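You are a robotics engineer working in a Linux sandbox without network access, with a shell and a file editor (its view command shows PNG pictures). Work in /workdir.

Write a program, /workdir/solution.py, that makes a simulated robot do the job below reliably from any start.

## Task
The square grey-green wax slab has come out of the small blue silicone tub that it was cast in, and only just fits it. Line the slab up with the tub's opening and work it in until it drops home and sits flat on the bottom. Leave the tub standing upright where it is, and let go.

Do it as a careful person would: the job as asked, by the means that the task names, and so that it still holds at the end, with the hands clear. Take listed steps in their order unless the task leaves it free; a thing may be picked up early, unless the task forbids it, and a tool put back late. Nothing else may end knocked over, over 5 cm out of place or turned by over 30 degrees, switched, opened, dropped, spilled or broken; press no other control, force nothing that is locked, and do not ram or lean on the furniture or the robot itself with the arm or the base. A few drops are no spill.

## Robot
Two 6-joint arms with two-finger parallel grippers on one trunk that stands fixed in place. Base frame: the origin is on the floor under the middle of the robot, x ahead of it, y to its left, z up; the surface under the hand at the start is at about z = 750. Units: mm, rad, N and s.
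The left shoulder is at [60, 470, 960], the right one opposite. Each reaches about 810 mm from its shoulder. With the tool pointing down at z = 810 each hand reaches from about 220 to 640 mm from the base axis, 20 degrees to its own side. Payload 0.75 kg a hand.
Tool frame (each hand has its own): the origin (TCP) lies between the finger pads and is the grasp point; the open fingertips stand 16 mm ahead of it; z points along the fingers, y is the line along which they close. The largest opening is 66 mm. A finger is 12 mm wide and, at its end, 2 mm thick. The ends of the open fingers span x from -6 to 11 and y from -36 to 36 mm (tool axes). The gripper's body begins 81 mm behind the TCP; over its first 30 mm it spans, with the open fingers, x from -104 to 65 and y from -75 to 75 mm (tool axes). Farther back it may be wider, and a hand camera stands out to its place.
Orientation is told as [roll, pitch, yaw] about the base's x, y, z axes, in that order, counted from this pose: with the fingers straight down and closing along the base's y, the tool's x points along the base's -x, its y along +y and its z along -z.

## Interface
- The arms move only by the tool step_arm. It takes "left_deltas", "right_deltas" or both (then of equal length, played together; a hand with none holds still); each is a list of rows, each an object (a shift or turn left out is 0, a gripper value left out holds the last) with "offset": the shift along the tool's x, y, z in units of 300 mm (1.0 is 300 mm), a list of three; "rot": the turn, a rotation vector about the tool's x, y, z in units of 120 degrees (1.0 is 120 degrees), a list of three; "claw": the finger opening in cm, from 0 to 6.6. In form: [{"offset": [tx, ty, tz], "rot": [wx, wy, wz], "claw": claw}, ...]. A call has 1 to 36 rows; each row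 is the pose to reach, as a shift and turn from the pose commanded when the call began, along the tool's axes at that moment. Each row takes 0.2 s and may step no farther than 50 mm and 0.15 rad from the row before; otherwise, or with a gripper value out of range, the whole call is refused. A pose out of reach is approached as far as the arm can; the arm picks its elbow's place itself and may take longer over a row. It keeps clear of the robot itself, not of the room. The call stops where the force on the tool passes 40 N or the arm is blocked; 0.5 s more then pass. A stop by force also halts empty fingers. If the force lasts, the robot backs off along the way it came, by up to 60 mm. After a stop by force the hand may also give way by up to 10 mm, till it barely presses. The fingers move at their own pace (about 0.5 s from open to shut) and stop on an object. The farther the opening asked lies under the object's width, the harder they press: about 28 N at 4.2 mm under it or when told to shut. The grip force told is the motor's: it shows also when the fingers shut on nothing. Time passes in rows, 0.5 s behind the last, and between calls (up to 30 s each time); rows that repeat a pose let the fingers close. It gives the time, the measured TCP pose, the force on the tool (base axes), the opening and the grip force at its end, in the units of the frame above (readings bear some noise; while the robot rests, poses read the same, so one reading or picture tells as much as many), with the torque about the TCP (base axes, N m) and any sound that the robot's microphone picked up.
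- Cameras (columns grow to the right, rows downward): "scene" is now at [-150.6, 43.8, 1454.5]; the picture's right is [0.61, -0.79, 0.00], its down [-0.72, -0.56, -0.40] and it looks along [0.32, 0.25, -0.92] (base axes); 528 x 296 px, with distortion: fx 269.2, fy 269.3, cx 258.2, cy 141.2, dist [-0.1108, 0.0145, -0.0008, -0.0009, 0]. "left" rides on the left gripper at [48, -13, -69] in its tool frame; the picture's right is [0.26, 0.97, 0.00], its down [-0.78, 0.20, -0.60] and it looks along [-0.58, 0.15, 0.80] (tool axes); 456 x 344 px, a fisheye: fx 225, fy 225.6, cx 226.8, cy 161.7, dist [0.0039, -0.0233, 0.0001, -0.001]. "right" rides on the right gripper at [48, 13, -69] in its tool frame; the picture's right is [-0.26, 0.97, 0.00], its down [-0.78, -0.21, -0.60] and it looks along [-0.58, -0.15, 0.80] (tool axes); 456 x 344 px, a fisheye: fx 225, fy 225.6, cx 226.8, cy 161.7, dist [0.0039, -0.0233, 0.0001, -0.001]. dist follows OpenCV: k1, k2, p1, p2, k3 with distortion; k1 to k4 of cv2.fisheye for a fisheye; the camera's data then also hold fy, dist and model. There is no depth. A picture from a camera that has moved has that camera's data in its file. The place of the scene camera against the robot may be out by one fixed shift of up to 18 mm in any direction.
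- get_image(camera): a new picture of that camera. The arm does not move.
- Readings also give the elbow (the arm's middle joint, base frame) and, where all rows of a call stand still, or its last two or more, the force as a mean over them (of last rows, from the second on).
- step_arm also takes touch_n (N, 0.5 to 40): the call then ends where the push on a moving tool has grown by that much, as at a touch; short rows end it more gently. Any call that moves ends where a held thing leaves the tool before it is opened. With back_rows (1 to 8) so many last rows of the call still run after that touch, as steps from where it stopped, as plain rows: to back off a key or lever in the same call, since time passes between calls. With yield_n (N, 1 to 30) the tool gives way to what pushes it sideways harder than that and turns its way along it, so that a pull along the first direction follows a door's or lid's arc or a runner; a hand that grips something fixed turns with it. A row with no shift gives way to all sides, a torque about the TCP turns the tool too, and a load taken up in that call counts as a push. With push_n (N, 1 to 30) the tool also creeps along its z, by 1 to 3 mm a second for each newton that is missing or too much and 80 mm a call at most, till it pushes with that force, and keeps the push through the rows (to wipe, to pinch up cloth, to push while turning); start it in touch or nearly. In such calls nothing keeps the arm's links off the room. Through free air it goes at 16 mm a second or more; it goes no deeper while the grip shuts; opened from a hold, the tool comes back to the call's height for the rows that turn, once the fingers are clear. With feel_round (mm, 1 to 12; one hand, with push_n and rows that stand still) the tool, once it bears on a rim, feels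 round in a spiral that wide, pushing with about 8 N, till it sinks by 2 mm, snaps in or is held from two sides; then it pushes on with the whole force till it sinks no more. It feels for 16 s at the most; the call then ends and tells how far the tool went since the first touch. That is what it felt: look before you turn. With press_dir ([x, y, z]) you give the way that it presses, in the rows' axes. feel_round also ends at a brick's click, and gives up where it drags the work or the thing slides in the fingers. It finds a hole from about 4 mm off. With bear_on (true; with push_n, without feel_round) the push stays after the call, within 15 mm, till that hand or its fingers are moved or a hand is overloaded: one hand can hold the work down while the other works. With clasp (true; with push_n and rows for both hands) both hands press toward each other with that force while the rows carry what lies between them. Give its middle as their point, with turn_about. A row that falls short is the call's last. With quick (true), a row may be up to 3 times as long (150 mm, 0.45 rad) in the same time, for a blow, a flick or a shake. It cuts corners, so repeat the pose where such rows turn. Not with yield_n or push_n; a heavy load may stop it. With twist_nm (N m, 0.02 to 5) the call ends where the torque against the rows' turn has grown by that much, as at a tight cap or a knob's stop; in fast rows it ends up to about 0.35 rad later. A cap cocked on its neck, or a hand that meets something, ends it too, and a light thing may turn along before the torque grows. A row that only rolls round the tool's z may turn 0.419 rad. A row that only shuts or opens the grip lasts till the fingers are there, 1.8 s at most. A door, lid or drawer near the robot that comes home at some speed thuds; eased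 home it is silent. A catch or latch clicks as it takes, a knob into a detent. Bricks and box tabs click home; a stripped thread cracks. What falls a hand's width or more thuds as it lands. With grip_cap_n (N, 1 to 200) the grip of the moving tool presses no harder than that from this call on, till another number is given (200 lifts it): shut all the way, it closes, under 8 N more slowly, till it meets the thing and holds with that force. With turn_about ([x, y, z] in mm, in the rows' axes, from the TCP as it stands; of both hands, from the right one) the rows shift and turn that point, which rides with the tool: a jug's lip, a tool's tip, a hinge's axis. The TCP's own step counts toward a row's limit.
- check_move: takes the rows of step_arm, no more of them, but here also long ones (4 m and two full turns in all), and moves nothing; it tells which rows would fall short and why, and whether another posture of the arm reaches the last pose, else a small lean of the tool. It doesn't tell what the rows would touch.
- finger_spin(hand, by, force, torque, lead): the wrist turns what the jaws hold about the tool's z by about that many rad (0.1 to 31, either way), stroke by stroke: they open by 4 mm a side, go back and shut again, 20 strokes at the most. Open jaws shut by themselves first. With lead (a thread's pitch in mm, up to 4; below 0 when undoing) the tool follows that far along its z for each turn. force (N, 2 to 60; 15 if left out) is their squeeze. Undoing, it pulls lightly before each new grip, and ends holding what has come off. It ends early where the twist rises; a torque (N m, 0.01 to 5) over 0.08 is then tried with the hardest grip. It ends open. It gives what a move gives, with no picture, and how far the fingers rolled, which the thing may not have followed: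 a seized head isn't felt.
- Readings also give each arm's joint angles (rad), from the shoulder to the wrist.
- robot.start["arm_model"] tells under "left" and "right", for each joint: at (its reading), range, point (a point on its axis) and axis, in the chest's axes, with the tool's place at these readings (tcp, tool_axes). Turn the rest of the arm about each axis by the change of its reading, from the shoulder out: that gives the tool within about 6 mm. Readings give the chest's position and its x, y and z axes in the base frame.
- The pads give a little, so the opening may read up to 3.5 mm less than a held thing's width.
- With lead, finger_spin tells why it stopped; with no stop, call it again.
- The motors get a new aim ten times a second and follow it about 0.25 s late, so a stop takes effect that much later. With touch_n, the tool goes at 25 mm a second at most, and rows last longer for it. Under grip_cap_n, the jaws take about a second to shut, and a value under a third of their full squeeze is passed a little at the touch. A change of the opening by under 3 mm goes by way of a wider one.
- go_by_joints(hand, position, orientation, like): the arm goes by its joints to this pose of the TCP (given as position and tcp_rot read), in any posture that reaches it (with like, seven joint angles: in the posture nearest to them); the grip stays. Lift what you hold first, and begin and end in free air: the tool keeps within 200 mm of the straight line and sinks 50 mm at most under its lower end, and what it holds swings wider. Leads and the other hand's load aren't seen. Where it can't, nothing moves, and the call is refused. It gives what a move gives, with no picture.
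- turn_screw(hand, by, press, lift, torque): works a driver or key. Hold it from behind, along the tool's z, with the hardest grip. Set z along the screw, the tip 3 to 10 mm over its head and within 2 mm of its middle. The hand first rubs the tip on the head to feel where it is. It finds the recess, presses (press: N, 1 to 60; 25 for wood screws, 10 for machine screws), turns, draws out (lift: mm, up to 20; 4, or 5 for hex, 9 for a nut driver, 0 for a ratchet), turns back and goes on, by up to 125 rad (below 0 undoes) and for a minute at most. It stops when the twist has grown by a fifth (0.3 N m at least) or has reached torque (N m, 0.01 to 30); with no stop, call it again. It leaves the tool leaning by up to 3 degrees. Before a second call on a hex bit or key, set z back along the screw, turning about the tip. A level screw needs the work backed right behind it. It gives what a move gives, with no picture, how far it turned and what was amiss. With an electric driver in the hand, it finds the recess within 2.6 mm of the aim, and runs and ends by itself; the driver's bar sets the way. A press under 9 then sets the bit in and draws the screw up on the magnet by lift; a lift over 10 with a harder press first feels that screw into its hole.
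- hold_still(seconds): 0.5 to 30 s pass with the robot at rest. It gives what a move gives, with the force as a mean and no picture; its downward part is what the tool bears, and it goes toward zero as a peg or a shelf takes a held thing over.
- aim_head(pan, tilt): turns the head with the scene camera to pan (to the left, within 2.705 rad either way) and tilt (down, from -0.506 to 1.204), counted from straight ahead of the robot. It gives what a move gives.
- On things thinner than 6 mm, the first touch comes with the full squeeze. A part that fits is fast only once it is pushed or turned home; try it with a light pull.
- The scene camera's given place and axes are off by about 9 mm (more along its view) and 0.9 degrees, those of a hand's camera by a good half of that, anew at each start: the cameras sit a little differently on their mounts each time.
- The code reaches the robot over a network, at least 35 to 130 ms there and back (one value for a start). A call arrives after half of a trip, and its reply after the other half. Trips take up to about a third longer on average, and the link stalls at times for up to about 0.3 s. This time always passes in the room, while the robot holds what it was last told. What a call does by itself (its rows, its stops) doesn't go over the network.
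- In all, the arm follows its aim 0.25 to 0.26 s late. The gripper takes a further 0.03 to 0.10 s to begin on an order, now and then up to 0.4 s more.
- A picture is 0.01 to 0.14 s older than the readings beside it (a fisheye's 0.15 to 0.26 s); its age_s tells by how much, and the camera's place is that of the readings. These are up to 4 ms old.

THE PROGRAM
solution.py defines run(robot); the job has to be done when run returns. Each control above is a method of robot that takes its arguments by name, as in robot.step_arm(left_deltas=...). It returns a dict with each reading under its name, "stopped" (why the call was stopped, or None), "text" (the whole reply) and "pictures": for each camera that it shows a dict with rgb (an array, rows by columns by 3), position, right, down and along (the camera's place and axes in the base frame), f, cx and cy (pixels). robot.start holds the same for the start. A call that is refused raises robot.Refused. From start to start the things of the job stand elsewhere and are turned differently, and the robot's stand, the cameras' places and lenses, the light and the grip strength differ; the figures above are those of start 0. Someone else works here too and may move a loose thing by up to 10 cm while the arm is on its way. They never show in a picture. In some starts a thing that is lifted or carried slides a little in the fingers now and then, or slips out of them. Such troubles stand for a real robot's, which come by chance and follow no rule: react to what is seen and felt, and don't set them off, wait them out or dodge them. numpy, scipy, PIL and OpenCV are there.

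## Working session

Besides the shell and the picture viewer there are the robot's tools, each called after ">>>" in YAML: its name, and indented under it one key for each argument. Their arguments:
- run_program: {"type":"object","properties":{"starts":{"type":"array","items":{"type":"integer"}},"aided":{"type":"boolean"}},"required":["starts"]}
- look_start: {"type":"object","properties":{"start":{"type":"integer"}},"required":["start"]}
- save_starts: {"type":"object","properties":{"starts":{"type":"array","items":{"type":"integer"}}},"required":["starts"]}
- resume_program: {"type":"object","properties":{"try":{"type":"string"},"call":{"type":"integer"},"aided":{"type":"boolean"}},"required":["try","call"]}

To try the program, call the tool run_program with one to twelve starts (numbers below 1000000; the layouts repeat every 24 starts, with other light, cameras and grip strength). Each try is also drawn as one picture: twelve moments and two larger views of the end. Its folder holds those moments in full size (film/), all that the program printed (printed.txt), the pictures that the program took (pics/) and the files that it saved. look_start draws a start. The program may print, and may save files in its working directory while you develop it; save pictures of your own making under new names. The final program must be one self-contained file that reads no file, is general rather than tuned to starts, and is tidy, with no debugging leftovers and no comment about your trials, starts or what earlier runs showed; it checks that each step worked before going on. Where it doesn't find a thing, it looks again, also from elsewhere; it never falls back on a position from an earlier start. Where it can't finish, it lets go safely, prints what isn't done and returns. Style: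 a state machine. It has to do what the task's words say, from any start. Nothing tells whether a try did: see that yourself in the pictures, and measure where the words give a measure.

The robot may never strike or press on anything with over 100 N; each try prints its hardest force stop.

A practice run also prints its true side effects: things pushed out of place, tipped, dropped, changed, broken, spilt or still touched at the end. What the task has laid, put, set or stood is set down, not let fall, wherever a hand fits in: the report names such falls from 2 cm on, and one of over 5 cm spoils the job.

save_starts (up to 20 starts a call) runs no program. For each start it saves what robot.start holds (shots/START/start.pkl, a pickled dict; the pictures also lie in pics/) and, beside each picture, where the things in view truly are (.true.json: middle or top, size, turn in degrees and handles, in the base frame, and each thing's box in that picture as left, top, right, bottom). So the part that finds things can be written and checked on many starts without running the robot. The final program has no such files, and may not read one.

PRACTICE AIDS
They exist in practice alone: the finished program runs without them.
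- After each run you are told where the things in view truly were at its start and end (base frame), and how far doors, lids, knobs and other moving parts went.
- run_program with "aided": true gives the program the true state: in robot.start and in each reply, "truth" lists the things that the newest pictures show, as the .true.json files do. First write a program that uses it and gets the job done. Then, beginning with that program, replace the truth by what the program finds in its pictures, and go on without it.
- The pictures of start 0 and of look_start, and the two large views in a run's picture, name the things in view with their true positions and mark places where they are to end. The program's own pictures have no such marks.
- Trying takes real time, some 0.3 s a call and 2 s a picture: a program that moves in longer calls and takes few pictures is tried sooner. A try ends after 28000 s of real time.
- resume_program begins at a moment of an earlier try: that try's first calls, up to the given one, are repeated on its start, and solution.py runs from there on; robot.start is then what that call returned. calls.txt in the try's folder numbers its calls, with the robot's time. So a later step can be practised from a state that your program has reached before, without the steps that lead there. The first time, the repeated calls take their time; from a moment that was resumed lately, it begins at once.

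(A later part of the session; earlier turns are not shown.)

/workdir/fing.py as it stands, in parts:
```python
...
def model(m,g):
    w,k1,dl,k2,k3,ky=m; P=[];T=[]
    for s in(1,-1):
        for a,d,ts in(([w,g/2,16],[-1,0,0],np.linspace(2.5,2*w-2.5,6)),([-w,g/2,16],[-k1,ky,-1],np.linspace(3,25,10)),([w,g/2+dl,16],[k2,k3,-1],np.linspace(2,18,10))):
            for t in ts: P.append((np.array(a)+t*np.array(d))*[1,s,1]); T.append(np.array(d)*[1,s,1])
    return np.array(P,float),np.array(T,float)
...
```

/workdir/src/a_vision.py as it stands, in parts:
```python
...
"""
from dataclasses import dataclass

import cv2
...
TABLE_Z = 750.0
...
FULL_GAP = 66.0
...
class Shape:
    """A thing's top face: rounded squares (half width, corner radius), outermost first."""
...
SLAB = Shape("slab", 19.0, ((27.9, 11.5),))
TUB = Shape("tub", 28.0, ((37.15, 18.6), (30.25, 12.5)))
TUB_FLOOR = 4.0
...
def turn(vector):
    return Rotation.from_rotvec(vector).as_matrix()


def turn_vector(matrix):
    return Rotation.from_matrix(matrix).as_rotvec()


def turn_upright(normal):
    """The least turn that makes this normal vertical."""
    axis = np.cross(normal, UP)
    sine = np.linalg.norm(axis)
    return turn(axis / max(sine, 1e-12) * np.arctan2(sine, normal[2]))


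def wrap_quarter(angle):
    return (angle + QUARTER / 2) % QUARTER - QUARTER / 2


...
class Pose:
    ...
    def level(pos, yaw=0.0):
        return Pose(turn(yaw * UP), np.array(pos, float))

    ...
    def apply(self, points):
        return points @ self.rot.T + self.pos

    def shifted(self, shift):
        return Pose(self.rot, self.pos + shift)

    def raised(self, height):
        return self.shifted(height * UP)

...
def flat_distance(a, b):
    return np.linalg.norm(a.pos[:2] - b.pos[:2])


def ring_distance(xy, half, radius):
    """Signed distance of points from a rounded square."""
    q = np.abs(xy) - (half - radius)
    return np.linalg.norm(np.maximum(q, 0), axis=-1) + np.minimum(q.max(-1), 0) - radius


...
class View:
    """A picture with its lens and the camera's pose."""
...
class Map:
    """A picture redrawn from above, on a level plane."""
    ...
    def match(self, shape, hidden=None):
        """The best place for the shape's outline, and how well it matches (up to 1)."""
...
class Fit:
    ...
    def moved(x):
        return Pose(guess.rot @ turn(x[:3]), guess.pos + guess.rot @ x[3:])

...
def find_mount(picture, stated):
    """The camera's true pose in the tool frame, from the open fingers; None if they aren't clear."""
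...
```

View /workdir/m.png

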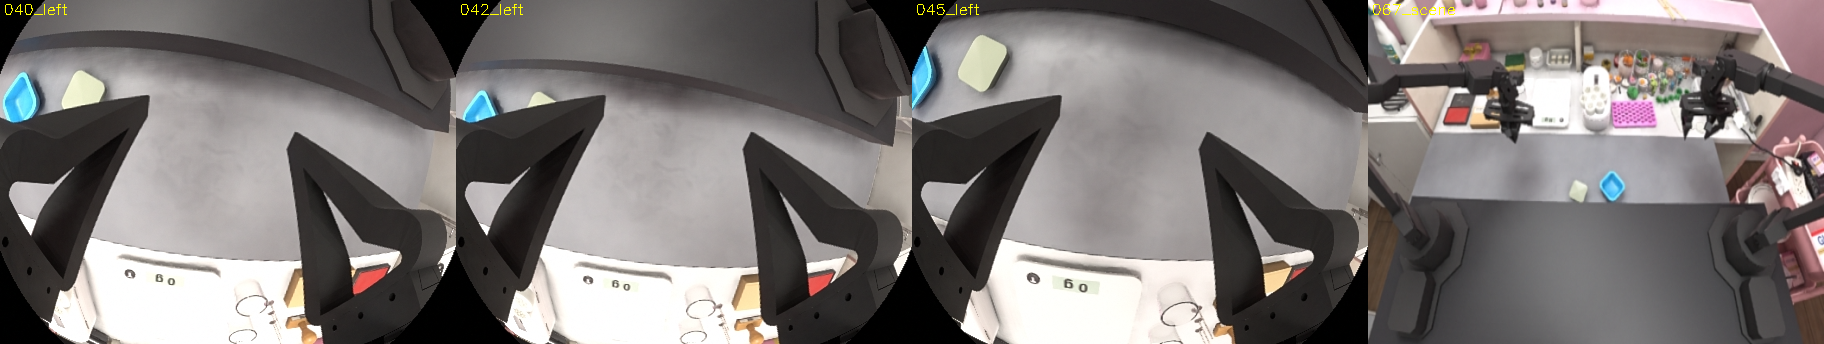

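```bash
cd /workdir; cat > src/b_arm.py <<'E'


# ---------------------------------------------------------------- arms

FINGERS_DOWN = np.diag([-1.0, 1.0, -1.0])


class Setback(Exception):
    """A step did not work out."""


class Linkage:
    """An arm's kinematics, as its motors read them."""
    MOVING = [0, 1, 3, 4, 5, 6]

    def __init__(self, model, chest):
        self.at = np.array(model["at"])[self.MOVING]
        self.limits = np.array(model["range"])[self.MOVING]
        self.points = chest.apply(np.array(model["point"])[self.MOVING])
        axes = np.array(model["axis"])[self.MOVING] @ chest.rot.T
        self.axes = axes / np.linalg.norm(axes, axis=1, keepdims=True)
        self.tool = chest @ Pose(turn(turn_vector(np.array(model["tool_axes"]).T)), np.array(model["tcp"]))
        shoulder, elbow, wrist = self.points[[1, 2, 4]]
        self.shoulder = shoulder
        self.wrist_in_tool = self.tool.inverse().apply(wrist)
        self.length = np.linalg.norm(elbow - shoulder) + np.linalg.norm(wrist - elbow)

    def spare_reach(self, pose):
        return self.length - np.linalg.norm(pose.apply(self.wrist_in_tool) - self.shoulder)

    def forward(self, joints):
        """The tool's pose and the Jacobian."""
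        chain, axes, points = Pose(np.eye(3), np.zeros(3)), [], []
        for axis, point, rot in zip(self.axes, self.points, turn(self.axes * (joints - self.at)[:, None])):
            axes.append(chain.rot @ axis)
            points.append(chain.apply(point))
            chain = chain @ Pose(rot, point - rot @ point)
        pose = chain @ self.tool
        return pose, np.r_[np.cross(axes, pose.pos - np.array(points)).T, np.array(axes).T]

    def inverse(self, pose, joints):
        for _ in range(40):
            now, jacobian = self.forward(joints)
            error = np.r_[pose.pos - now.pos, turn_vector(pose.rot @ now.rot.T)]
            step = np.linalg.lstsq(jacobian, error, rcond=None)[0]
            joints = np.clip(joints + step / max(1, np.abs(step).max() / 0.25), *self.limits.T)
            if np.abs(step).max() < 1e-5:
                return joints
        raise Setback("a pose is out of reach")


def blend(a, b, share):
    return Pose(a.rot @ turn(share * turn_vector(a.rot.T @ b.rot)), a.pos + share * (b.pos - a.pos))


def separation(a, b):
    return np.linalg.norm(b.pos - a.pos), np.linalg.norm(turn_vector(a.rot.T @ b.rot))


class Hand:
    """One arm with its gripper and camera.

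    Friction lets each joint rest on either side of its aim, so every row leads
    each joint by its lag in the way it is going. Poses are levelled: `level`
    turns the read orientation into the one that the camera has seen.
    """
    MAX_ROWS = 34
    STILL = np.array([0.8, 0.8, 1.2, 2.0, 2.0, 2.0]) / 1000

    def __init__(self, robot, side):
        self.robot, self.side, self.reading = robot, side, robot.start
        axes = np.array(robot.start["chest axes"]).T
        self.linkage = Linkage(robot.start["arm_model"][side], Pose(axes, np.array(robot.start["chest position"])))
        self.aim = self.read_pose
        self.lag_rising = np.array([-2.0, -7.0, -9.0, -4.0, -3.0, -3.0]) / 1000
        self.lag_falling = np.array([3.0, 32.0, 5.0, 4.0, 5.0, 4.0]) / 1000
        self.level = np.eye(3)
        self.mount = self.aim.inverse() @ View(robot.start["pictures"][side]).pose
        self.mount_found = False

    @property
    def read_pose(self):
        rot = Rotation.from_euler("xyz", self.reading[self.side + "_tcp_rot"]).as_matrix()
        return Pose(rot @ FINGERS_DOWN, np.array(self.reading[self.side + "_position"], float))

    @property
    def pose(self):
        read = self.read_pose
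        return Pose(self.level @ read.rot, read.pos)

    @property
    def joints(self):
        read = np.array(self.reading[self.side + "_joint angles"])[Linkage.MOVING]
        return self.linkage.inverse(self.read_pose, read)

    @property
    def gap(self):
        return self.reading[self.side + "_finger_gap"]

    def send(self, aims, gap=None, **options):
        """Plays the aims as rows. Gives why the call was stopped, or None."""
        path, rows = [self.aim], []
        for aim in aims:
            last = path[-1]
            shift, angle = separation(last, aim)
            parts = int(max(shift / 45, angle / 0.14)) + 1
            path += [blend(last, aim, (k + 1) / parts) for k in range(parts)]
        for first in range(1, len(path), self.MAX_ROWS):
            batch = path[first:first + self.MAX_ROWS]
            steps = [self.aim.inverse() @ aim for aim in batch]
            rows = [{"offset": (step.pos / 300).tolist(),
                     "rot": (turn_vector(step.rot) / np.radians(120)).tolist(),
                     **({} if gap is None else {"claw": gap / 10})} for step in steps]
            self.reading = self.robot.step_arm(**{self.side + "_deltas": rows}, **options)
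            stopped = self.reading["stopped"]
            if stopped:
                self.aim = self.aim_after_stop(stopped, [self.aim] + batch)
                return stopped
            self.aim = batch[-1]
        return None

    def aim_after_stop(self, why, path):
        read = self.read_pose
        if "measured" in why:
            return read
        line = [blend(a, b, share) for a, b in zip(path, path[1:]) for share in np.linspace(0, 1, 12)]
        return min(line, key=lambda aim: np.linalg.norm(aim.pos - read.pos))

    def move(self, target, speed=70.0, **options):
        """Goes in a straight line, easing in and out. Gives why it was stopped, or None."""
        start, goal = self.read_pose, Pose(self.level.T @ target.rot, target.pos)
        shift, angle = separation(start, goal)
        count = int(max(shift / (0.2 * speed), angle / (0.001 * speed))) + 3
        before = wanted = resting = self.joints
        aim = self.linkage.inverse(self.aim, before)
        way, aims = np.zeros(6), []
        for time in np.arange(1, count + 1) / count:
            wanted = self.linkage.inverse(blend(start, goal, (1 - np.cos(np.pi * time)) / 2), wanted)
            going = np.abs(wanted - resting) > self.STILL
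            way = np.where(going, np.sign(wanted - resting), way)
            following = going | (way * (wanted - resting) > 0)
            aim = np.where(following, wanted - np.where(way > 0, self.lag_rising, self.lag_falling), aim)
            resting = np.where(following, wanted, resting)
            aims.append(self.linkage.forward(aim)[0])
        stopped = self.send(aims + aims[-1:] * 2, **options)
        if not stopped:
            self.learn_lags(self.joints - aim, way, self.joints - before)
        return stopped

    def learn_lags(self, lag, way, travel):
        telling = way * travel > 0.006
        for lags, sign in ((self.lag_rising, 1), (self.lag_falling, -1)):
            lags += 0.4 * np.clip(lag - lags, -0.01, 0.01) * (telling & (way == sign))

    def go(self, target, speed=70.0, within=None):
        """A move that has to get through; with `within` it is repeated till it is that near."""
        stops = 0
        for _ in range(5):
            stopped = self.move(target, speed)
            stops += bool(stopped)
            if stops > 1:
                raise Setback(f"the {self.side} hand was stopped: {stopped}")
            if not stopped and (within is None or separation(self.pose, target)[0] < within):
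                return

    def set_gap(self, gap):
        self.send([self.aim] * 4, gap)

    def look(self):
        """A new picture, placed by the levelled pose and the true mount."""
        picture = self.robot.get_image(camera=self.side)["pictures"][self.side]
        if not self.mount_found and self.gap > FULL_GAP - 1.5:
            mount = find_mount(picture, self.mount)
            self.mount, self.mount_found = mount or self.mount, mount is not None
        return View(picture, self.pose @ self.mount)

    def level_by(self, seen):
        """Takes a seen face to be truly level. Gives the turn about the TCP that this means for all else."""
        rot, tcp = turn_upright(seen.rot[:, 2]), self.pose.pos
        self.level = turn_upright((rot @ self.level).T @ UP)
        return Pose(rot, tcp - rot @ tcp)
E
cat > src/c_plan.py <<'E'


# ---------------------------------------------------------------- planning

DECK_FRONT, DECK_TOP = 172.0, 842.0
HAND_HULL = np.array([[x, side * y, z] for side in (1, -1) for x, y, z in (
    (6, 36, 16), (-6, 36, 16), (12, 48, -12), (-16, 48, -12), (22, 75, -45), (-25, 75, -45),
    (65, 25, -62), (65, 75, -81))], float)
GRIP_DEPTH = 10.0
CARRY_HEIGHT = 43.0
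PITCHES = np.radians([-8, 0, 8, 16, 24])
LEAST_SPARE_REACH = 14.0
RELAY_COST = 5.0


def grip_pose(pitch):
    """The tool's pose in the slab's frame, with the fingers pitched forward and holding its top part."""
    rot = turn([0, -pitch, 0]) @ FINGERS_DOWN
    depth = GRIP_DEPTH - 5 * abs(np.sin(pitch))
    return Pose(rot, np.array([0.7 * depth * np.tan(pitch), 0, -depth]) - TIP_AHEAD * rot[:, 2])


def facing(pose, yaw):
    """The same square, with that one of its four sides ahead which is nearest to the yaw."""
    quarters = np.round((yaw - pose.yaw) / QUARTER)
    return Pose(pose.rot @ turn(quarters * QUARTER * UP), pose.pos)


def deck_clearance(tool):
    hull = tool.apply(HAND_HULL)
    return np.maximum(hull[:, 0] - DECK_FRONT, hull[:, 2] - DECK_TOP).min()


def tub_clearance(tool, tub):
    hull = (tub.inverse() @ tool).apply(HAND_HULL)
    return np.maximum(ring_distance(hull[:, :2], *TUB.rings[0]), hull[:, 2]).min()


def can_take(hand, tool):
    return hand.linkage.spare_reach(tool) > LEAST_SPARE_REACH / 2 and deck_clearance(tool) > -5


@dataclass(frozen=True)
class Leg:
    """One hand's carry: the slab's yaw when taken and when put, and where it goes (None: the tub)."""
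    cost: float
    hand: Hand
    pitch: float
    take_yaw: float
    put_yaw: float
    stopover: Pose = None


def posture_cost(hand, place, pitch, avoid):
    """How awkward it is to hold the slab at this place: stretch, twist, and what stands near."""
    tool = place @ grip_pose(pitch)
    spare = hand.linkage.spare_reach(tool.raised(40))
    cost = (max(0, 85 - spare) / 40) ** 2 + 1000 * (spare < LEAST_SPARE_REACH)
    cost += (place.yaw / 1.0) ** 4 + (max(0, 15 - deck_clearance(tool)) / 6) ** 2
    if avoid is not None:
        cost += (max(0, 18 - tub_clearance(tool, avoid)) / 5) ** 2
    return cost


def best_leg(hand, slab, goal, tub, stopover):
    legs = []
    for pitch in PITCHES:
        ends = []
        for place, avoid in ((slab, tub), (goal, tub if stopover else None)):
            ways = [facing(place, yaw) for yaw in (-QUARTER, 0, QUARTER)]
            ends.append(min((posture_cost(hand, way, pitch, avoid), way.yaw) for way in ways))
        (take_cost, take_yaw), (put_cost, put_yaw) = ends
        cost = take_cost + put_cost + ((pitch - 0.07) / 0.25) ** 2
        legs.append(Leg(cost, hand, pitch, take_yaw, put_yaw, goal if stopover else None))
    return min(legs, key=lambda leg: leg.cost)


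def plan_leg(hands, slab, tub):
    """The next carry: straight to the tub, or to a stopover from which the other hand takes it on.

    A stopover lies on the line between the two things, where there is sure to be table.
    """
    options = [(leg.cost, leg) for leg in (best_leg(hand, slab, tub, tub, False) for hand in hands)]
    for share in np.arange(0.15, 0.8, 0.075):
        spot = slab.pos + share * (tub.pos - slab.pos) * [1, 1, 0]
        if np.linalg.norm((spot - tub.pos)[:2]) < 105:
            break
        for yaw in np.radians([0, 22, 45, 68]):
            stopover = Pose.level(spot, yaw)
            for first, second in (hands, hands[::-1]):
                leg = best_leg(first, slab, stopover, tub, True)
                options.append((RELAY_COST + leg.cost + best_leg(second, stopover, tub, tub, False).cost, leg))
    cost, leg = min(options, key=lambda option: option[0])
    if cost > 500:
        raise Setback("the slab or the tub is out of reach")
    return leg
E
cat > t_plan.py <<'E'
import pickle,json,sys,time
for f in 'a_vision b_arm c_plan'.split(): exec(open(f'src/{f}.py').read())
np.set_printoptions(linewidth=200,suppress=True,precision=0)
class R: pass
for s in range(24):
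    r=R(); r.start=pickle.load(open(f'shots/{s}/start.pkl','rb')); T={t['name']:t for t in json.load(open(f'shots/{s}/pics/000_scene.true.json'))['things']}
    a,b=T['grey-green wax slab'],T['blue silicone tub']
    slab=Pose.level(a['centre'][:2]+[769],np.radians(a['yaw'])); tub=Pose.level(b['centre'][:2]+[778],np.radians(b['yaw']))
    H=[Hand(r,'left'),Hand(r,'right')]; o=[]; t0=time.time()
    for i in range(3):
        l=plan_leg(H,slab,tub); g=l.stopover or tub
        sp=[l.hand.linkage.spare_reach(facing(p,y)@grip_pose(l.pitch)) for p,y in((slab,l.take_yaw),(g,l.put_yaw))]
        o.append(f'{l.hand.side} c{l.cost:.1f} p{np.degrees(l.pitch):.0f} yaw{np.degrees([l.take_yaw,l.put_yaw])} spare{np.array(sp)} {g.pos[:2]}')
        if not l.stopover: break
        slab=l.stopover
    print(s,a['centre'][:2],' -> '.join(o),round(time.time()-t0,1))
E
python3 t_plan.py
```

```text
0 [252.0, 229.0] left c0.8 p0 yaw[ 10. -10.] spare[297.  62.] [361.  18.] 0.6
1 [350.0, 35.0] right c2.0 p8 yaw[-10. -20.] spare[ 33. 159.] [ 367. -132.] 0.3
2 [410.0, 197.0] left c0.7 p0 yaw[-44. -41.] spare[162. 128.] [293.  54.] 0.4
3 [402.0, 140.0] left c0.4 p8 yaw[ 1. 22.] spare[151.  67.] [353.  12.] -> right c0.4 p8 yaw[22.  3.] spare[ 65. 180.] [ 308. -104.] 0.6
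4 [291.0, 120.0] left c2.0 p-8 yaw[ 39. -34.] spare[188.  89.] [235.  10.] 0.0
5 [369.0, 252.0] left c0.9 p-8 yaw[-22.  26.] spare[199. 140.] [238.  39.] 0.5
6 [404.0, 60.0] right c3.1 p24 yaw[25. 14.] spare[ 44. 172.] [348. -68.] 0.1
7 [372.0, 51.0] right c1.7 p16 yaw[32. 16.] spare[ 49. 236.] [ 338. -160.] 0.3
8 [258.0, 163.0] left c0.2 p0 yaw[15. 22.] spare[240.  78.] [325.  13.] -> right c0.4 p8 yaw[ 22. -38.] spare[ 77. 113.] [369. -87.] 0.5
9 [432.0, 164.0] left c2.1 p16 yaw[-24.  -1.] spare[179.  40.] [309. -63.] 0.4
10 [302.0, 26.0] right c0.8 p0 yaw[-26.  -1.] spare[ 54. 131.] [ 444. -192.] 0.4
11 [355.0, 54.0] right c2.3 p16 yaw[  6. -11.] spare[ 36. 128.] [ 427. -118.] 0.4
12 [241.0, 39.0] right c2.3 p-8 yaw[-22.  43.] spare[ 66. 144.] [255. -82.] 0.0
13 [337.0, 2.0] right c1.2 p8 yaw[-10. -29.] spare[68. 52.] [427. -49.] 0.0
14 [377.0, -30.0] right c2.7 p8 yaw[-45.  26.] spare[ 58. 191.] [ 336. -127.] 0.0
15 [364.0, 174.0] left c0.1 p8 yaw[9. 3.] spare[198. 110.] [358.  55.] 0.0
16 [384.0, 86.0] left c0.4 p0 yaw[20. 43.] spare[103. 104.] [285.  22.] 0.0
17 [504.0, 94.0] left c3.3 p24 yaw[-13. -45.] spare[98. 46.] [498.  -3.] -> right c3.1 p24 yaw[ 45. -11.] spare[ 51. 136.] [ 487. -166.] 0.8
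18 [356.0, 36.0] right c2.0 p16 yaw[61.  5.] spare[ 77. 115.] [415. -75.] 0.1
19 [350.0, 143.0] left c4.5 p24 yaw[  7. -30.] spare[211.  24.] [417. -81.] 0.4
20 [435.0, 191.0] left c1.4 p16 yaw[  4. -45.] spare[180.  63.] [407. -18.] -> right c0.8 p8 yaw[45. 23.] spare[ 65. 180.] [ 388. -158.] 0.7
21 [454.0, 184.0] left c0.6 p8 yaw[ 37. -36.] spare[127.  71.] [414.  33.] 0.2
22 [373.0, 133.0] left c0.7 p8 yaw[ 17. -45.] spare[158.  68.] [394.  12.] -> right c1.2 p16 yaw[45. 21.] spare[ 76. 168.] [ 419. -136.] 1.0
23 [468.0, 199.0] left c1.9 p16 yaw[-43. -45.] spare[173.  58.] [436.  -4.] -> right c1.4 p16 yaw[45. 17.] spare[ 64. 172.] [ 414. -139.] 1.0
```

```bash
cd /workdir; cat > src/d_job.py <<'E'


# ---------------------------------------------------------------- the job

HELD_GAPS = (49.0, 60.0)
GRIP_GAP = 44.0
TRAVEL_Z = 905.0


class Slipped(Setback):
    """The slab has left the fingers."""


def sight(view, shape, expected, sure=False, least_share=0.45, lean_doubt=0.08, height_doubt=12.0):
    """Finds a thing near where it is expected in a hand's picture. Gives its pose, or None."""
    chart = Map(view, expected.pos, 150)
    fits = [fit_shape(view, chart.palette, shape, expected, lean_doubt, height_doubt)] if sure else []
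    if not fits or fits[0].share < least_share + 0.2:
        score, place, scale = chart.match(shape, hidden=SLAB if shape is TUB else None)
        if score > 0.2:
            eye = view.pose.pos
            place = facing(Pose(place.rot, eye + (place.pos - eye) / scale), expected.yaw)
            fits.append(fit_shape(view, chart.palette, shape, place, 0.08, 8.0))
    best = max(fits, key=lambda fit: fit.share, default=None)
    return best.pose if best and best.share >= least_share else None


def mismatch(a, b):
    """How far two squares are out of line: sideways in mm, and turned in degrees."""
    return flat_distance(a, b), abs(np.degrees(wrap_quarter(a.yaw - b.yaw)))


class Job:
    """The state machine. Each state is a method that gives the next state."""
    MOST_SETBACKS = 8
    MOST_STATES = 80

    def __init__(self, robot):
        self.robot = robot
        self.hands = (Hand(robot, "left"), Hand(robot, "right"))
        self.hand = self.leg = self.held = None
        self.known = {}
        self.in_scene = {}
        self.scene_bias = np.zeros(3)
        self.setbacks = 0

    def run(self):
        self.robot.aim_head(pan=0.0, tilt=1.0)
        state = self.survey
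        for _ in range(self.MOST_STATES):
            try:
                state = state()
            except (Setback, self.robot.Refused) as trouble:
                print(f"{state.__name__}: {trouble}")
                self.setbacks += 1
                state = self.recover if self.setbacks <= self.MOST_SETBACKS else self.give_up
            if state is None:
                return
        self.give_up()

    # ---- looking

    def glance(self, *shapes):
        """Looks with the scene camera and notes what has moved. Tells whether it saw all."""
        view = View(self.robot.get_image(camera="scene")["pictures"]["scene"])
        found = 0
        for shape in shapes:
            score, place, _ = Map(view, np.array([400, 0, TABLE_Z + shape.height]), 400).match(shape)
            if score > 0.64:
                found += 1
                before, self.in_scene[shape] = self.in_scene.get(shape), place
                if before is None or flat_distance(before, place) > 8 or mismatch(before, place)[1] > 12:
                    self.known[shape] = place.shifted(self.scene_bias)
        return found == len(shapes)

    def measure(self, view, shape, sure=False, least_share=0.45):
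        """Sights a thing that rests level, and levels the hand by it."""
        doubts = dict(lean_doubt=0.015, height_doubt=2.5) if sure else {}
        seen = sight(view, shape, self.known[shape], sure, least_share, **doubts)
        if seen is None or seen.lean > 0.17:
            return False
        levelling = self.hand.level_by(seen)
        view.pose = levelling @ view.pose
        self.known[shape] = levelling @ seen
        return True

    def check_hold(self, view=None):
        """Makes sure that the slab is still held and, given a picture, sees how."""
        if not HELD_GAPS[0] < self.hand.gap < HELD_GAPS[1]:
            self.held = None
            raise Slipped("the slab is not between the fingers")
        if view is not None:
            seen = sight(view, SLAB, self.hand.pose @ self.held, True, 0.4, 0.05, 3.0)
            if seen is None:
                raise Setback("the held slab can't be made out")
            self.held = self.hand.pose.inverse() @ seen

    # ---- moving

    def travel(self, hand, target):
        """Goes with an empty hand, by way of a height that clears everything on the table."""
        if hand.pose.pos[2] < TRAVEL_Z - 30:
            hand.go(self.backed(hand.pose, TRAVEL_Z - 20 - hand.pose.pos[2]))
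        hand.go(target, speed=110)

    @staticmethod
    def backed(tool, distance, behind=0.0):
        """The tool drawn back along its fingers, and toward its camera's side."""
        return tool.shifted(tool.rot @ [behind, 0, -distance])

    def park(self, hand):
        home = Pose(FINGERS_DOWN, np.array([300.0, 0.72 * hand.linkage.shoulder[1], 950.0]))
        if separation(hand.pose, home)[0] > 40:
            self.travel(hand, home)

    def use(self, hand):
        self.park(self.hands[hand is self.hands[0]])
        self.hand = hand

    def carry(self, slab, **how):
        """Takes the held slab to this pose."""
        try:
            self.hand.go(slab @ self.held.inverse(), **how)
        finally:
            self.check_hold()

    # ---- states

    def survey(self):
        if self.glance(SLAB, TUB):
            return self.plan
        for hand in self.hands:
            self.park(hand)
        if self.glance(SLAB, TUB):
            return self.plan
        raise Setback("the slab and the tub are not both in sight")

    def plan(self):
        self.leg = plan_leg(self.hands, self.known[SLAB], self.known[TUB])
        return self.find_slab

    def find_slab(self):
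        self.use(self.leg.hand)
        hand = self.hand
        if hand.gap < FULL_GAP - 1.5:
            hand.set_gap(FULL_GAP)
        for distance, behind in ((125, 35), (190, 40), (150, 100)):
            grip = facing(self.known[SLAB], self.leg.take_yaw) @ grip_pose(self.leg.pitch)
            lookout = self.backed(grip, distance, behind)
            if not can_take(hand, lookout):
                continue
            self.travel(hand, lookout)
            if self.measure(hand.look(), SLAB) and hand.mount_found:
                break
            self.glance(SLAB, TUB)
        else:
            raise Setback("the slab is not in the hand camera's sight")
        if not self.scene_bias.any():
            self.scene_bias = (self.known[SLAB].pos - self.in_scene[SLAB].pos) * [1, 1, 0]
            self.known[TUB] = self.known[TUB].shifted(self.scene_bias)
        self.leg = plan_leg(self.hands, self.known[SLAB], self.known[TUB], favoured=hand)
        return self.take if self.leg.hand is hand else self.find_slab

    def take(self):
        hand, grip = self.hand, grip_pose(self.leg.pitch)
        stages = ((65, 12.0, 10.0), (24, 2.0, 2.5), (0, 2.5, 4.0))
        stage = 0
        for _ in range(9):
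            distance, most_off, most_turned = stages[stage]
            slab = facing(self.known[SLAB], self.leg.take_yaw)
            hand.go(self.backed(slab @ grip, distance), speed=50)
            if not self.measure(hand.look(), SLAB, sure=stage > 0):
                raise Setback("lost sight of the slab")
            if flat_distance(self.known[SLAB], slab) > 25:
                hand.go(self.backed(hand.pose, 70 - distance))
                return self.plan
            aimed_at = self.backed(hand.pose, -distance) @ grip.inverse()
            off, turned = mismatch(aimed_at, self.known[SLAB])
            high = aimed_at.pos[2] - self.known[SLAB].pos[2]
            print(f"take: {distance} mm short, {off:.1f} mm off, {high:.1f} mm high, turned {turned:.1f}")
            if off > most_off or turned > most_turned:
                stage = min(stage, 1)
            elif distance:
                stage += 1
            elif abs(high) < 1.5:
                break
        else:
            raise Setback("the fingers don't come into line with the slab")
        self.held = hand.pose.inverse() @ facing(self.known[SLAB], self.leg.take_yaw)
        hand.set_gap(GRIP_GAP)
        self.check_hold()
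        return self.lift

    def lift(self):
        self.carry((self.hand.pose @ self.held).raised(CARRY_HEIGHT), speed=45)
        self.check_hold(self.hand.look())
        return self.set_down if self.leg.stopover else self.find_tub

    def set_down(self):
        spot = facing(self.leg.stopover, self.leg.put_yaw)
        self.carry(spot.raised(CARRY_HEIGHT), speed=55)
        self.check_hold(self.hand.look())
        self.carry(spot.raised(12), speed=40)
        self.hand.move(spot.raised(-10) @ self.held.inverse(), speed=15, touch_n=6)
        self.known[SLAB] = Pose.level(spot.pos, spot.yaw)
        self.let_go()
        self.hand.go(self.backed(self.hand.pose, 70))
        self.measure(self.hand.look(), SLAB)
        return self.plan

    def let_go(self):
        self.held = None
        self.hand.set_gap(FULL_GAP)

    def over_tub(self, height, ahead=0.0, aside=0.0):
        """The slab's pose with its bottom this far above the tub's rim."""
        tub = facing(self.known[TUB], self.leg.put_yaw)
        return tub.shifted(tub.rot @ [ahead, aside, SLAB.height + height])

    def find_tub(self):
        for ahead, aside in ((-80, 0), (5, 0), (10, 70), (10, -70), (-130, 0)):
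            lookout = self.over_tub(CARRY_HEIGHT - TUB.height, ahead, aside)
            if not can_take(self.hand, lookout @ self.held.inverse()):
                continue
            self.carry(lookout, speed=55)
            view = self.hand.look()
            self.check_hold(view)
            if self.measure(view, TUB, least_share=0.3):
                return self.insert
            self.glance(TUB)
        raise Setback("the tub is not in the hand camera's sight")

    def insert(self):
        hand = self.hand
        stages = ((CARRY_HEIGHT - TUB.height, 5.0, 5.0), (4.0, 1.5, 2.0), (None, 2.5, 4.0))
        stage = 0
        for _ in range(10):
            height, most_off, most_turned = stages[stage]
            if height is None:
                tips = self.held.inverse().apply(HAND_HULL)[:, 2].min()
                height = -tips - SLAB.height + 0.7
            tub = self.known[TUB]
            self.carry(self.over_tub(height), speed=35)
            view = hand.look()
            self.check_hold(view)
            if not self.measure(view, TUB, sure=True, least_share=0.2) or flat_distance(self.known[TUB], tub) > 25:
                self.carry((hand.pose @ self.held).raised(CARRY_HEIGHT - TUB.height - height), speed=35)
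                return self.find_tub
            slab = hand.pose @ self.held
            off, turned = mismatch(slab, self.known[TUB])
            high = slab.pos[2] - self.over_tub(height).pos[2]
            print(f"insert: {height:.0f} mm over the rim, {off:.1f} mm off, {high:.1f} mm high, "
                  f"turned {turned:.1f}, leaning {np.degrees(slab.lean):.1f}")
            if off > most_off or turned > most_turned:
                stage = min(stage, 1)
            elif stage < 2:
                stage += 1
            elif high < 2.0:
                self.let_go()
                return self.inspect
        raise Setback("the slab doesn't come into line with the tub")

    def inspect(self):
        hand = self.hand
        hand.go(hand.pose.raised(25), speed=35)
        tub = facing(self.known[TUB], self.leg.put_yaw)
        hand.go(self.backed(tub @ grip_pose(self.leg.pitch), 60, 10))
        view = hand.look()
        self.measure(view, TUB, True)
        tub = self.known[TUB]
        slab = sight(view, SLAB, tub.raised(TUB_FLOOR + SLAB.height - TUB.height), True)
        if slab:
            print("inspect", (tub.inverse() @ slab).pos.round(1), np.degrees(slab.lean).round(1), mismatch(slab, tub))
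        return self.finish

    def recover(self):
        return self.give_up

    def finish(self):
        self.park(self.hand)
        print("Done: the slab sits flat on the bottom of the tub.")

    def give_up(self):
        print("Not done")


def run(robot):
    Job(robot).run()
E
python3 - <<'E'
s=open('/workdir/src/c_plan.py').read()
s=s.replace("def plan_leg(hands, slab, tub):","def plan_leg(hands, slab, tub, favoured=None):")
s=s.replace("key=lambda option: option[0])","key=lambda option: option[0] - 1.5 * (option[1].hand is favoured))")
open('/workdir/src/c_plan.py','w').write(s)
s=open('/workdir/src/a_vision.py').read()
s=s.replace("from dataclasses import dataclass\n","from typing import NamedTuple\n").replace("@dataclass(frozen=True)\nclass Shape:","class Shape(NamedTuple):").replace("@dataclass(frozen=True)\nclass Pose:","class Pose(NamedTuple):").replace("@dataclass(frozen=True)\nclass Fit:","class Fit(NamedTuple):")
open('/workdir/src/a_vision.py','w').write(s)
s=open('/workdir/src/c_plan.py').read().replace("@dataclass(frozen=True)\nclass Leg:","class Leg(NamedTuple):")
open('/workdir/src/c_plan.py','w').write(s)
E
cat > src/z_dev.py <<'E'


# ======== development only
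import pickle as _pk, traceback as _tb
_LOG=[]
def _f(p): return f"{np.round(p.pos,1)} yaw{np.degrees(p.yaw):.1f} lean{np.degrees(p.lean):.1f}"
_fit=fit_shape
def fit_shape(view,pal,shape,guess,a,b):
    r=_fit(view,pal,shape,guess,a,b); print(f"      fit {shape.name} share {r.share:.2f} {_f(r.pose)}")
    _LOG.append(('fit',_N[0],shape.name,tuple(view.pose),tuple(guess),a,b,tuple(r.pose),r.share,pal.grey)); return r
_N=[0]
class _Spy:
    def __init__(s,r): s.r=r; s.start=r.start; s.Refused=r.Refused
    def __getattr__(s,n):
        def call(**k):
            o=getattr(s.r,n)(**k); _N[0]+=1
            if n=='get_image':
                T=o.get('truth') or []; T=T['things'] if isinstance(T,dict) else T
                print(f"    #{_N[0]} pic {k['camera']}",*[f"{t['name'][-4:]} {t['centre']} y{t['yaw']} t{t['tilt']}" for t in T if t['name'] in('grey-green wax slab','blue silicone tub')])
                _LOG.append(('pic',_N[0],k['camera'],o['pictures'][k['camera']],T))
            elif o.get('stopped'): print(f"    #{_N[0]} STOP",o['stopped'])
            if 'heard' in o.get('text','') or 'sound' in o.get('text',''): print('    SOUND',[l for l in o['text'].split('\n') if 'heard' in l or 'sound' in l])
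            return o
        return call
_move=Hand.move
def _mv(self,target,speed=70.0,**k):
    r=_move(self,target,speed,**k); p=self.pose
    print(f"    #{_N[0]} t{self.reading['clock']} move {self.side} {np.round(target.pos)} err {np.round(p.pos-target.pos,1)} {np.round(np.degrees(turn_vector(p.rot@target.rot.T)),1)} F{self.reading[self.side+'_ft_force']} gap{self.gap}")
    return r
Hand.move=_mv
def _wrap(n):
    f=getattr(Job,n)
    def g(self):
        print('==',n,*([f'{self.leg.hand.side} pitch{np.degrees(self.leg.pitch):.0f} relay={self.leg.stopover is not None}'] if self.leg else []), *([f'held {_f(Pose(FINGERS_DOWN,np.zeros(3))@self.held)}'] if self.held else [])); return f(self)
    g.__name__=n; setattr(Job,n,g)
for _n in 'survey plan find_slab take lift set_down find_tub insert inspect recover finish give_up press unseat nudge level_slab free_slab'.split():
    if hasattr(Job,_n): _wrap(_n)
def run(robot):
    np.set_printoptions(suppress=True,linewidth=200)
    try: Job(_Spy(robot)).run()
    except Exception: print(_tb.format_exc())
    _pk.dump(_LOG,open('log.pkl','wb'))
E
cat > build.sh <<'E'
cd /workdir; cat src/a_vision.py src/b_arm.py src/c_plan.py src/d_job.py > solution.py; for f in "$@"; do cat src/$f.py >> solution.py; done; python3 -c "import solution"
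E
sh build.sh z_dev
```

```text
(no output)
```

>>> run_program:
  starts: [15]
  aided: true

```text
start 15: the program ran to its end; ended at 363 s after 203 calls; force stops 0; side effects: wax slab is still touched; picture: runs/006_start15/film.png
truly, at the start (base frame, mm): grey-green wax slab middle [364.0, 174.0, 759.0], turned -171.0 degrees; blue tub top [358.0, 55.0, 754.0], turned 3.0 degrees; blue silicone tub middle [358.0, 55.0, 764.0], turned 3.0 degrees; brown mailer box middle [602.0, 450.0, 763.0], turned -88.0 degrees; round candle glass middle [610.0, 310.0, 773.0], turned -90.0 degrees; tabbed wick middle [650.0, 365.0, 785.0], turned -90.0 degrees; seven-cup succulent mould middle [611.0, -13.0, 836.0], turned -80.0 degrees; tabbed wick middle [682.0, 377.0, 785.0], turned -90.0 degrees; tabbed wick middle [714.0, 389.0, 785.0], turned -90.0 degrees; round candle glass middle [700.0, 315.0, 773.0], turned -90.0 degrees; rubber stamp middle [710.0, 450.0, 789.0], turned -85.0 degrees; ink pad middle [650.0, 595.0, 758.0], turned -90.0 degrees; kitchen scale tare button middle [589.0, 120.0, 769.0], slid to -0.0 (shut 0.0, open 2.0); tool case lid middle [673.0, -25.0, 815.0], turned to -0.0 degrees (shut 0.0, open 100.0); kitchen scale middle [675.0, 175.0, 759.0], turned -90.0 degrees; pink heart mould middle [634.0, -191.0, 756.0], turned -87.0 degrees
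truly, at the end (base frame, mm): grey-green wax slab middle [273.0, 52.0, 798.0], turned -177.0 degrees; blue tub top [358.0, 55.0, 754.0], turned 3.0 degrees; blue silicone tub middle [358.0, 55.0, 764.0], turned 3.0 degrees; seven-cup succulent mould middle [611.0, -13.0, 836.0], turned -80.0 degrees; small flower mould middle [585.0, -483.0, 756.0], turned -65.0 degrees; flat daisy mould middle [623.0, -411.0, 755.0], turned -77.0 degrees; cactus mould middle [588.0, -538.0, 769.0], turned -90.0 degrees; tool case lid middle [673.0, -25.0, 815.0], turned to -0.0 degrees (shut 0.0, open 100.0); white tool case middle [673.0, -25.0, 778.0], turned -90.0 degrees; pink heart mould middle [634.0, -191.0, 756.0], turned -87.0 degrees; kitchen scale middle [675.0, 175.0, 759.0], turned -90.0 degrees; round candle glass middle [610.0, 310.0, 773.0], turned -90.0 degrees; rose-shaped wax succulent middle [701.0, -318.0, 759.0], turned -90.0 degrees
truly, parts that move: kitchen scale tare button slides from 0 (shut) to 2 (open) mm: -0 at the start, -0 to -0 on the way, -0 at the end; tool case lid turns from 0 (shut) to 100 (open) degrees: -0 at the start, -0 to -0 on the way, -0 at the end; heat dial turns from 0 (shut) to 252 (open) degrees: 0 at the start, 0 to 0 on the way, 0 at the end
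 yaw15.6 lean1.2
    #191 t342.3 move left [360.  47. 816.] err [ 0.3 -0.3  0.2] [0.  0.  0.1] F[-7.6, 12.4, 1.2] gap53.5
== find_tub left pitch8 relay=False held [-0.9  0.1 -6.8] yaw-0.6 lean9.0
    #192 t345.2 move left [279.  50. 817.] err [-0.8  0.5 -0.4] [ 0.  -0.1  0. ] F[7.7, -16.1, -5.6] gap53.5
    #193 pic left slab [274.0, 52.0, 799.0] y-178.0 t3  tub [358.0, 55.0, 764.0] y3.0 t0
      fit slab share 0.76 [278.7  51.  809.5] yaw-2.7 lean0.2
      fit tub share 0.54 [358.9  47.  776.2] yaw-2.5 lean0.3
== insert left pitch8 relay=False held [-0.9  0.1 -6.9] yaw-0.8 lean9.1
    #194 t349.3 move left [359.  47. 817.] err [0.8 0.1 0.6] [ 0.1 -0.   0.2] F[-9.2, 15.1, 1.4] gap53.5
    #195 pic left slab [355.0, 48.0, 800.0] y-177.0 t3  tub [358.0, 55.0, 764.0] y3.0 t0
      fit slab share 0.83 [359.6  47.3 810.7] yaw-2.2 lean0.3
      fit tub share 0.14 [362.1  48.5 779.1] yaw-2.0 lean0.1
      fit tub share 0.10 [350.1  56.9 777.5] yaw12.9 lean1.1
    #196 t351.3 move left [360.  47. 818.] err [ 0.4 -0.2  0.1] [-0. -0.  0.] F[-8.7, 13.2, 0.8] gap53.5
== find_tub left pitch8 relay=False held [-1.   0.1 -6.8] yaw-0.6 lean9.0
    #197 t354.3 move left [279.  51. 817.] err [ 1.9 -1.1  2.7] [-0.  -0.2 -0.4] F[7.0, -14.8, -4.6] gap53.5
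    #198 pic left slab [276.0, 50.0, 802.0] y-178.0 t3  tub [358.0, 55.0, 764.0] y3.0 t0
      fit slab share 0.79 [281.   49.5 812.8] yaw-3.0 lean0.1
      fit tub share 0.58 [358.3  47.4 776.1] yaw-2.7 lean1.1
== insert left pitch8 relay=False held [-0.9  0.1 -6.8] yaw-0.6 lean9.1
    #199 t358.2 move left [357.  47. 815.] err [ 0.9  0.1 -0.5] [0.  0.5 0.1] F[-9.6, 14.2, 0.8] gap53.5
    #200 pic left slab [354.0, 48.0, 797.0] y-178.0 t4  tub [358.0, 55.0, 764.0] y3.0 t0
      fit slab share 0.82 [358.2  47.6 808. ] yaw-2.6 lean0.3
      fit tub share 0.12 [357.3  49.  775.8] yaw-2.6 lean0.0
      fit tub share 0.13 [351.7  56.2 768.9] yaw-45.3 lean7.5
    #201 t360.1 move left [358.  47. 815.] err [ 0.4 -0.2  0.1] [ 0.  0. -0.] F[-7.0, 11.2, 0.3] gap53.5
== find_tub left pitch8 relay=False held [-0.9  0.2 -6.8] yaw-0.7 lean8.9
    #202 t363.1 move left [277.  51. 815.] err [ 0.6 -0.5  0.1] [-0.1  0.3  0.1] F[7.7, -16.0, -4.9] gap53.5
    #203 pic left slab [273.0, 52.0, 798.0] y-177.0 t3  tub [358.0, 55.0, 764.0] y3.0 t0
      fit slab share 0.75 [278.1  50.6 808.7] yaw-2.7 lean0.6
      fit tub share 0.56 [358.2  47.  774.6] yaw-2.7 lean1.0
== give_up left pitch8 relay=False held [-0.9  0.1 -6.8] yaw-0.8 lean9.1
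Not done
```

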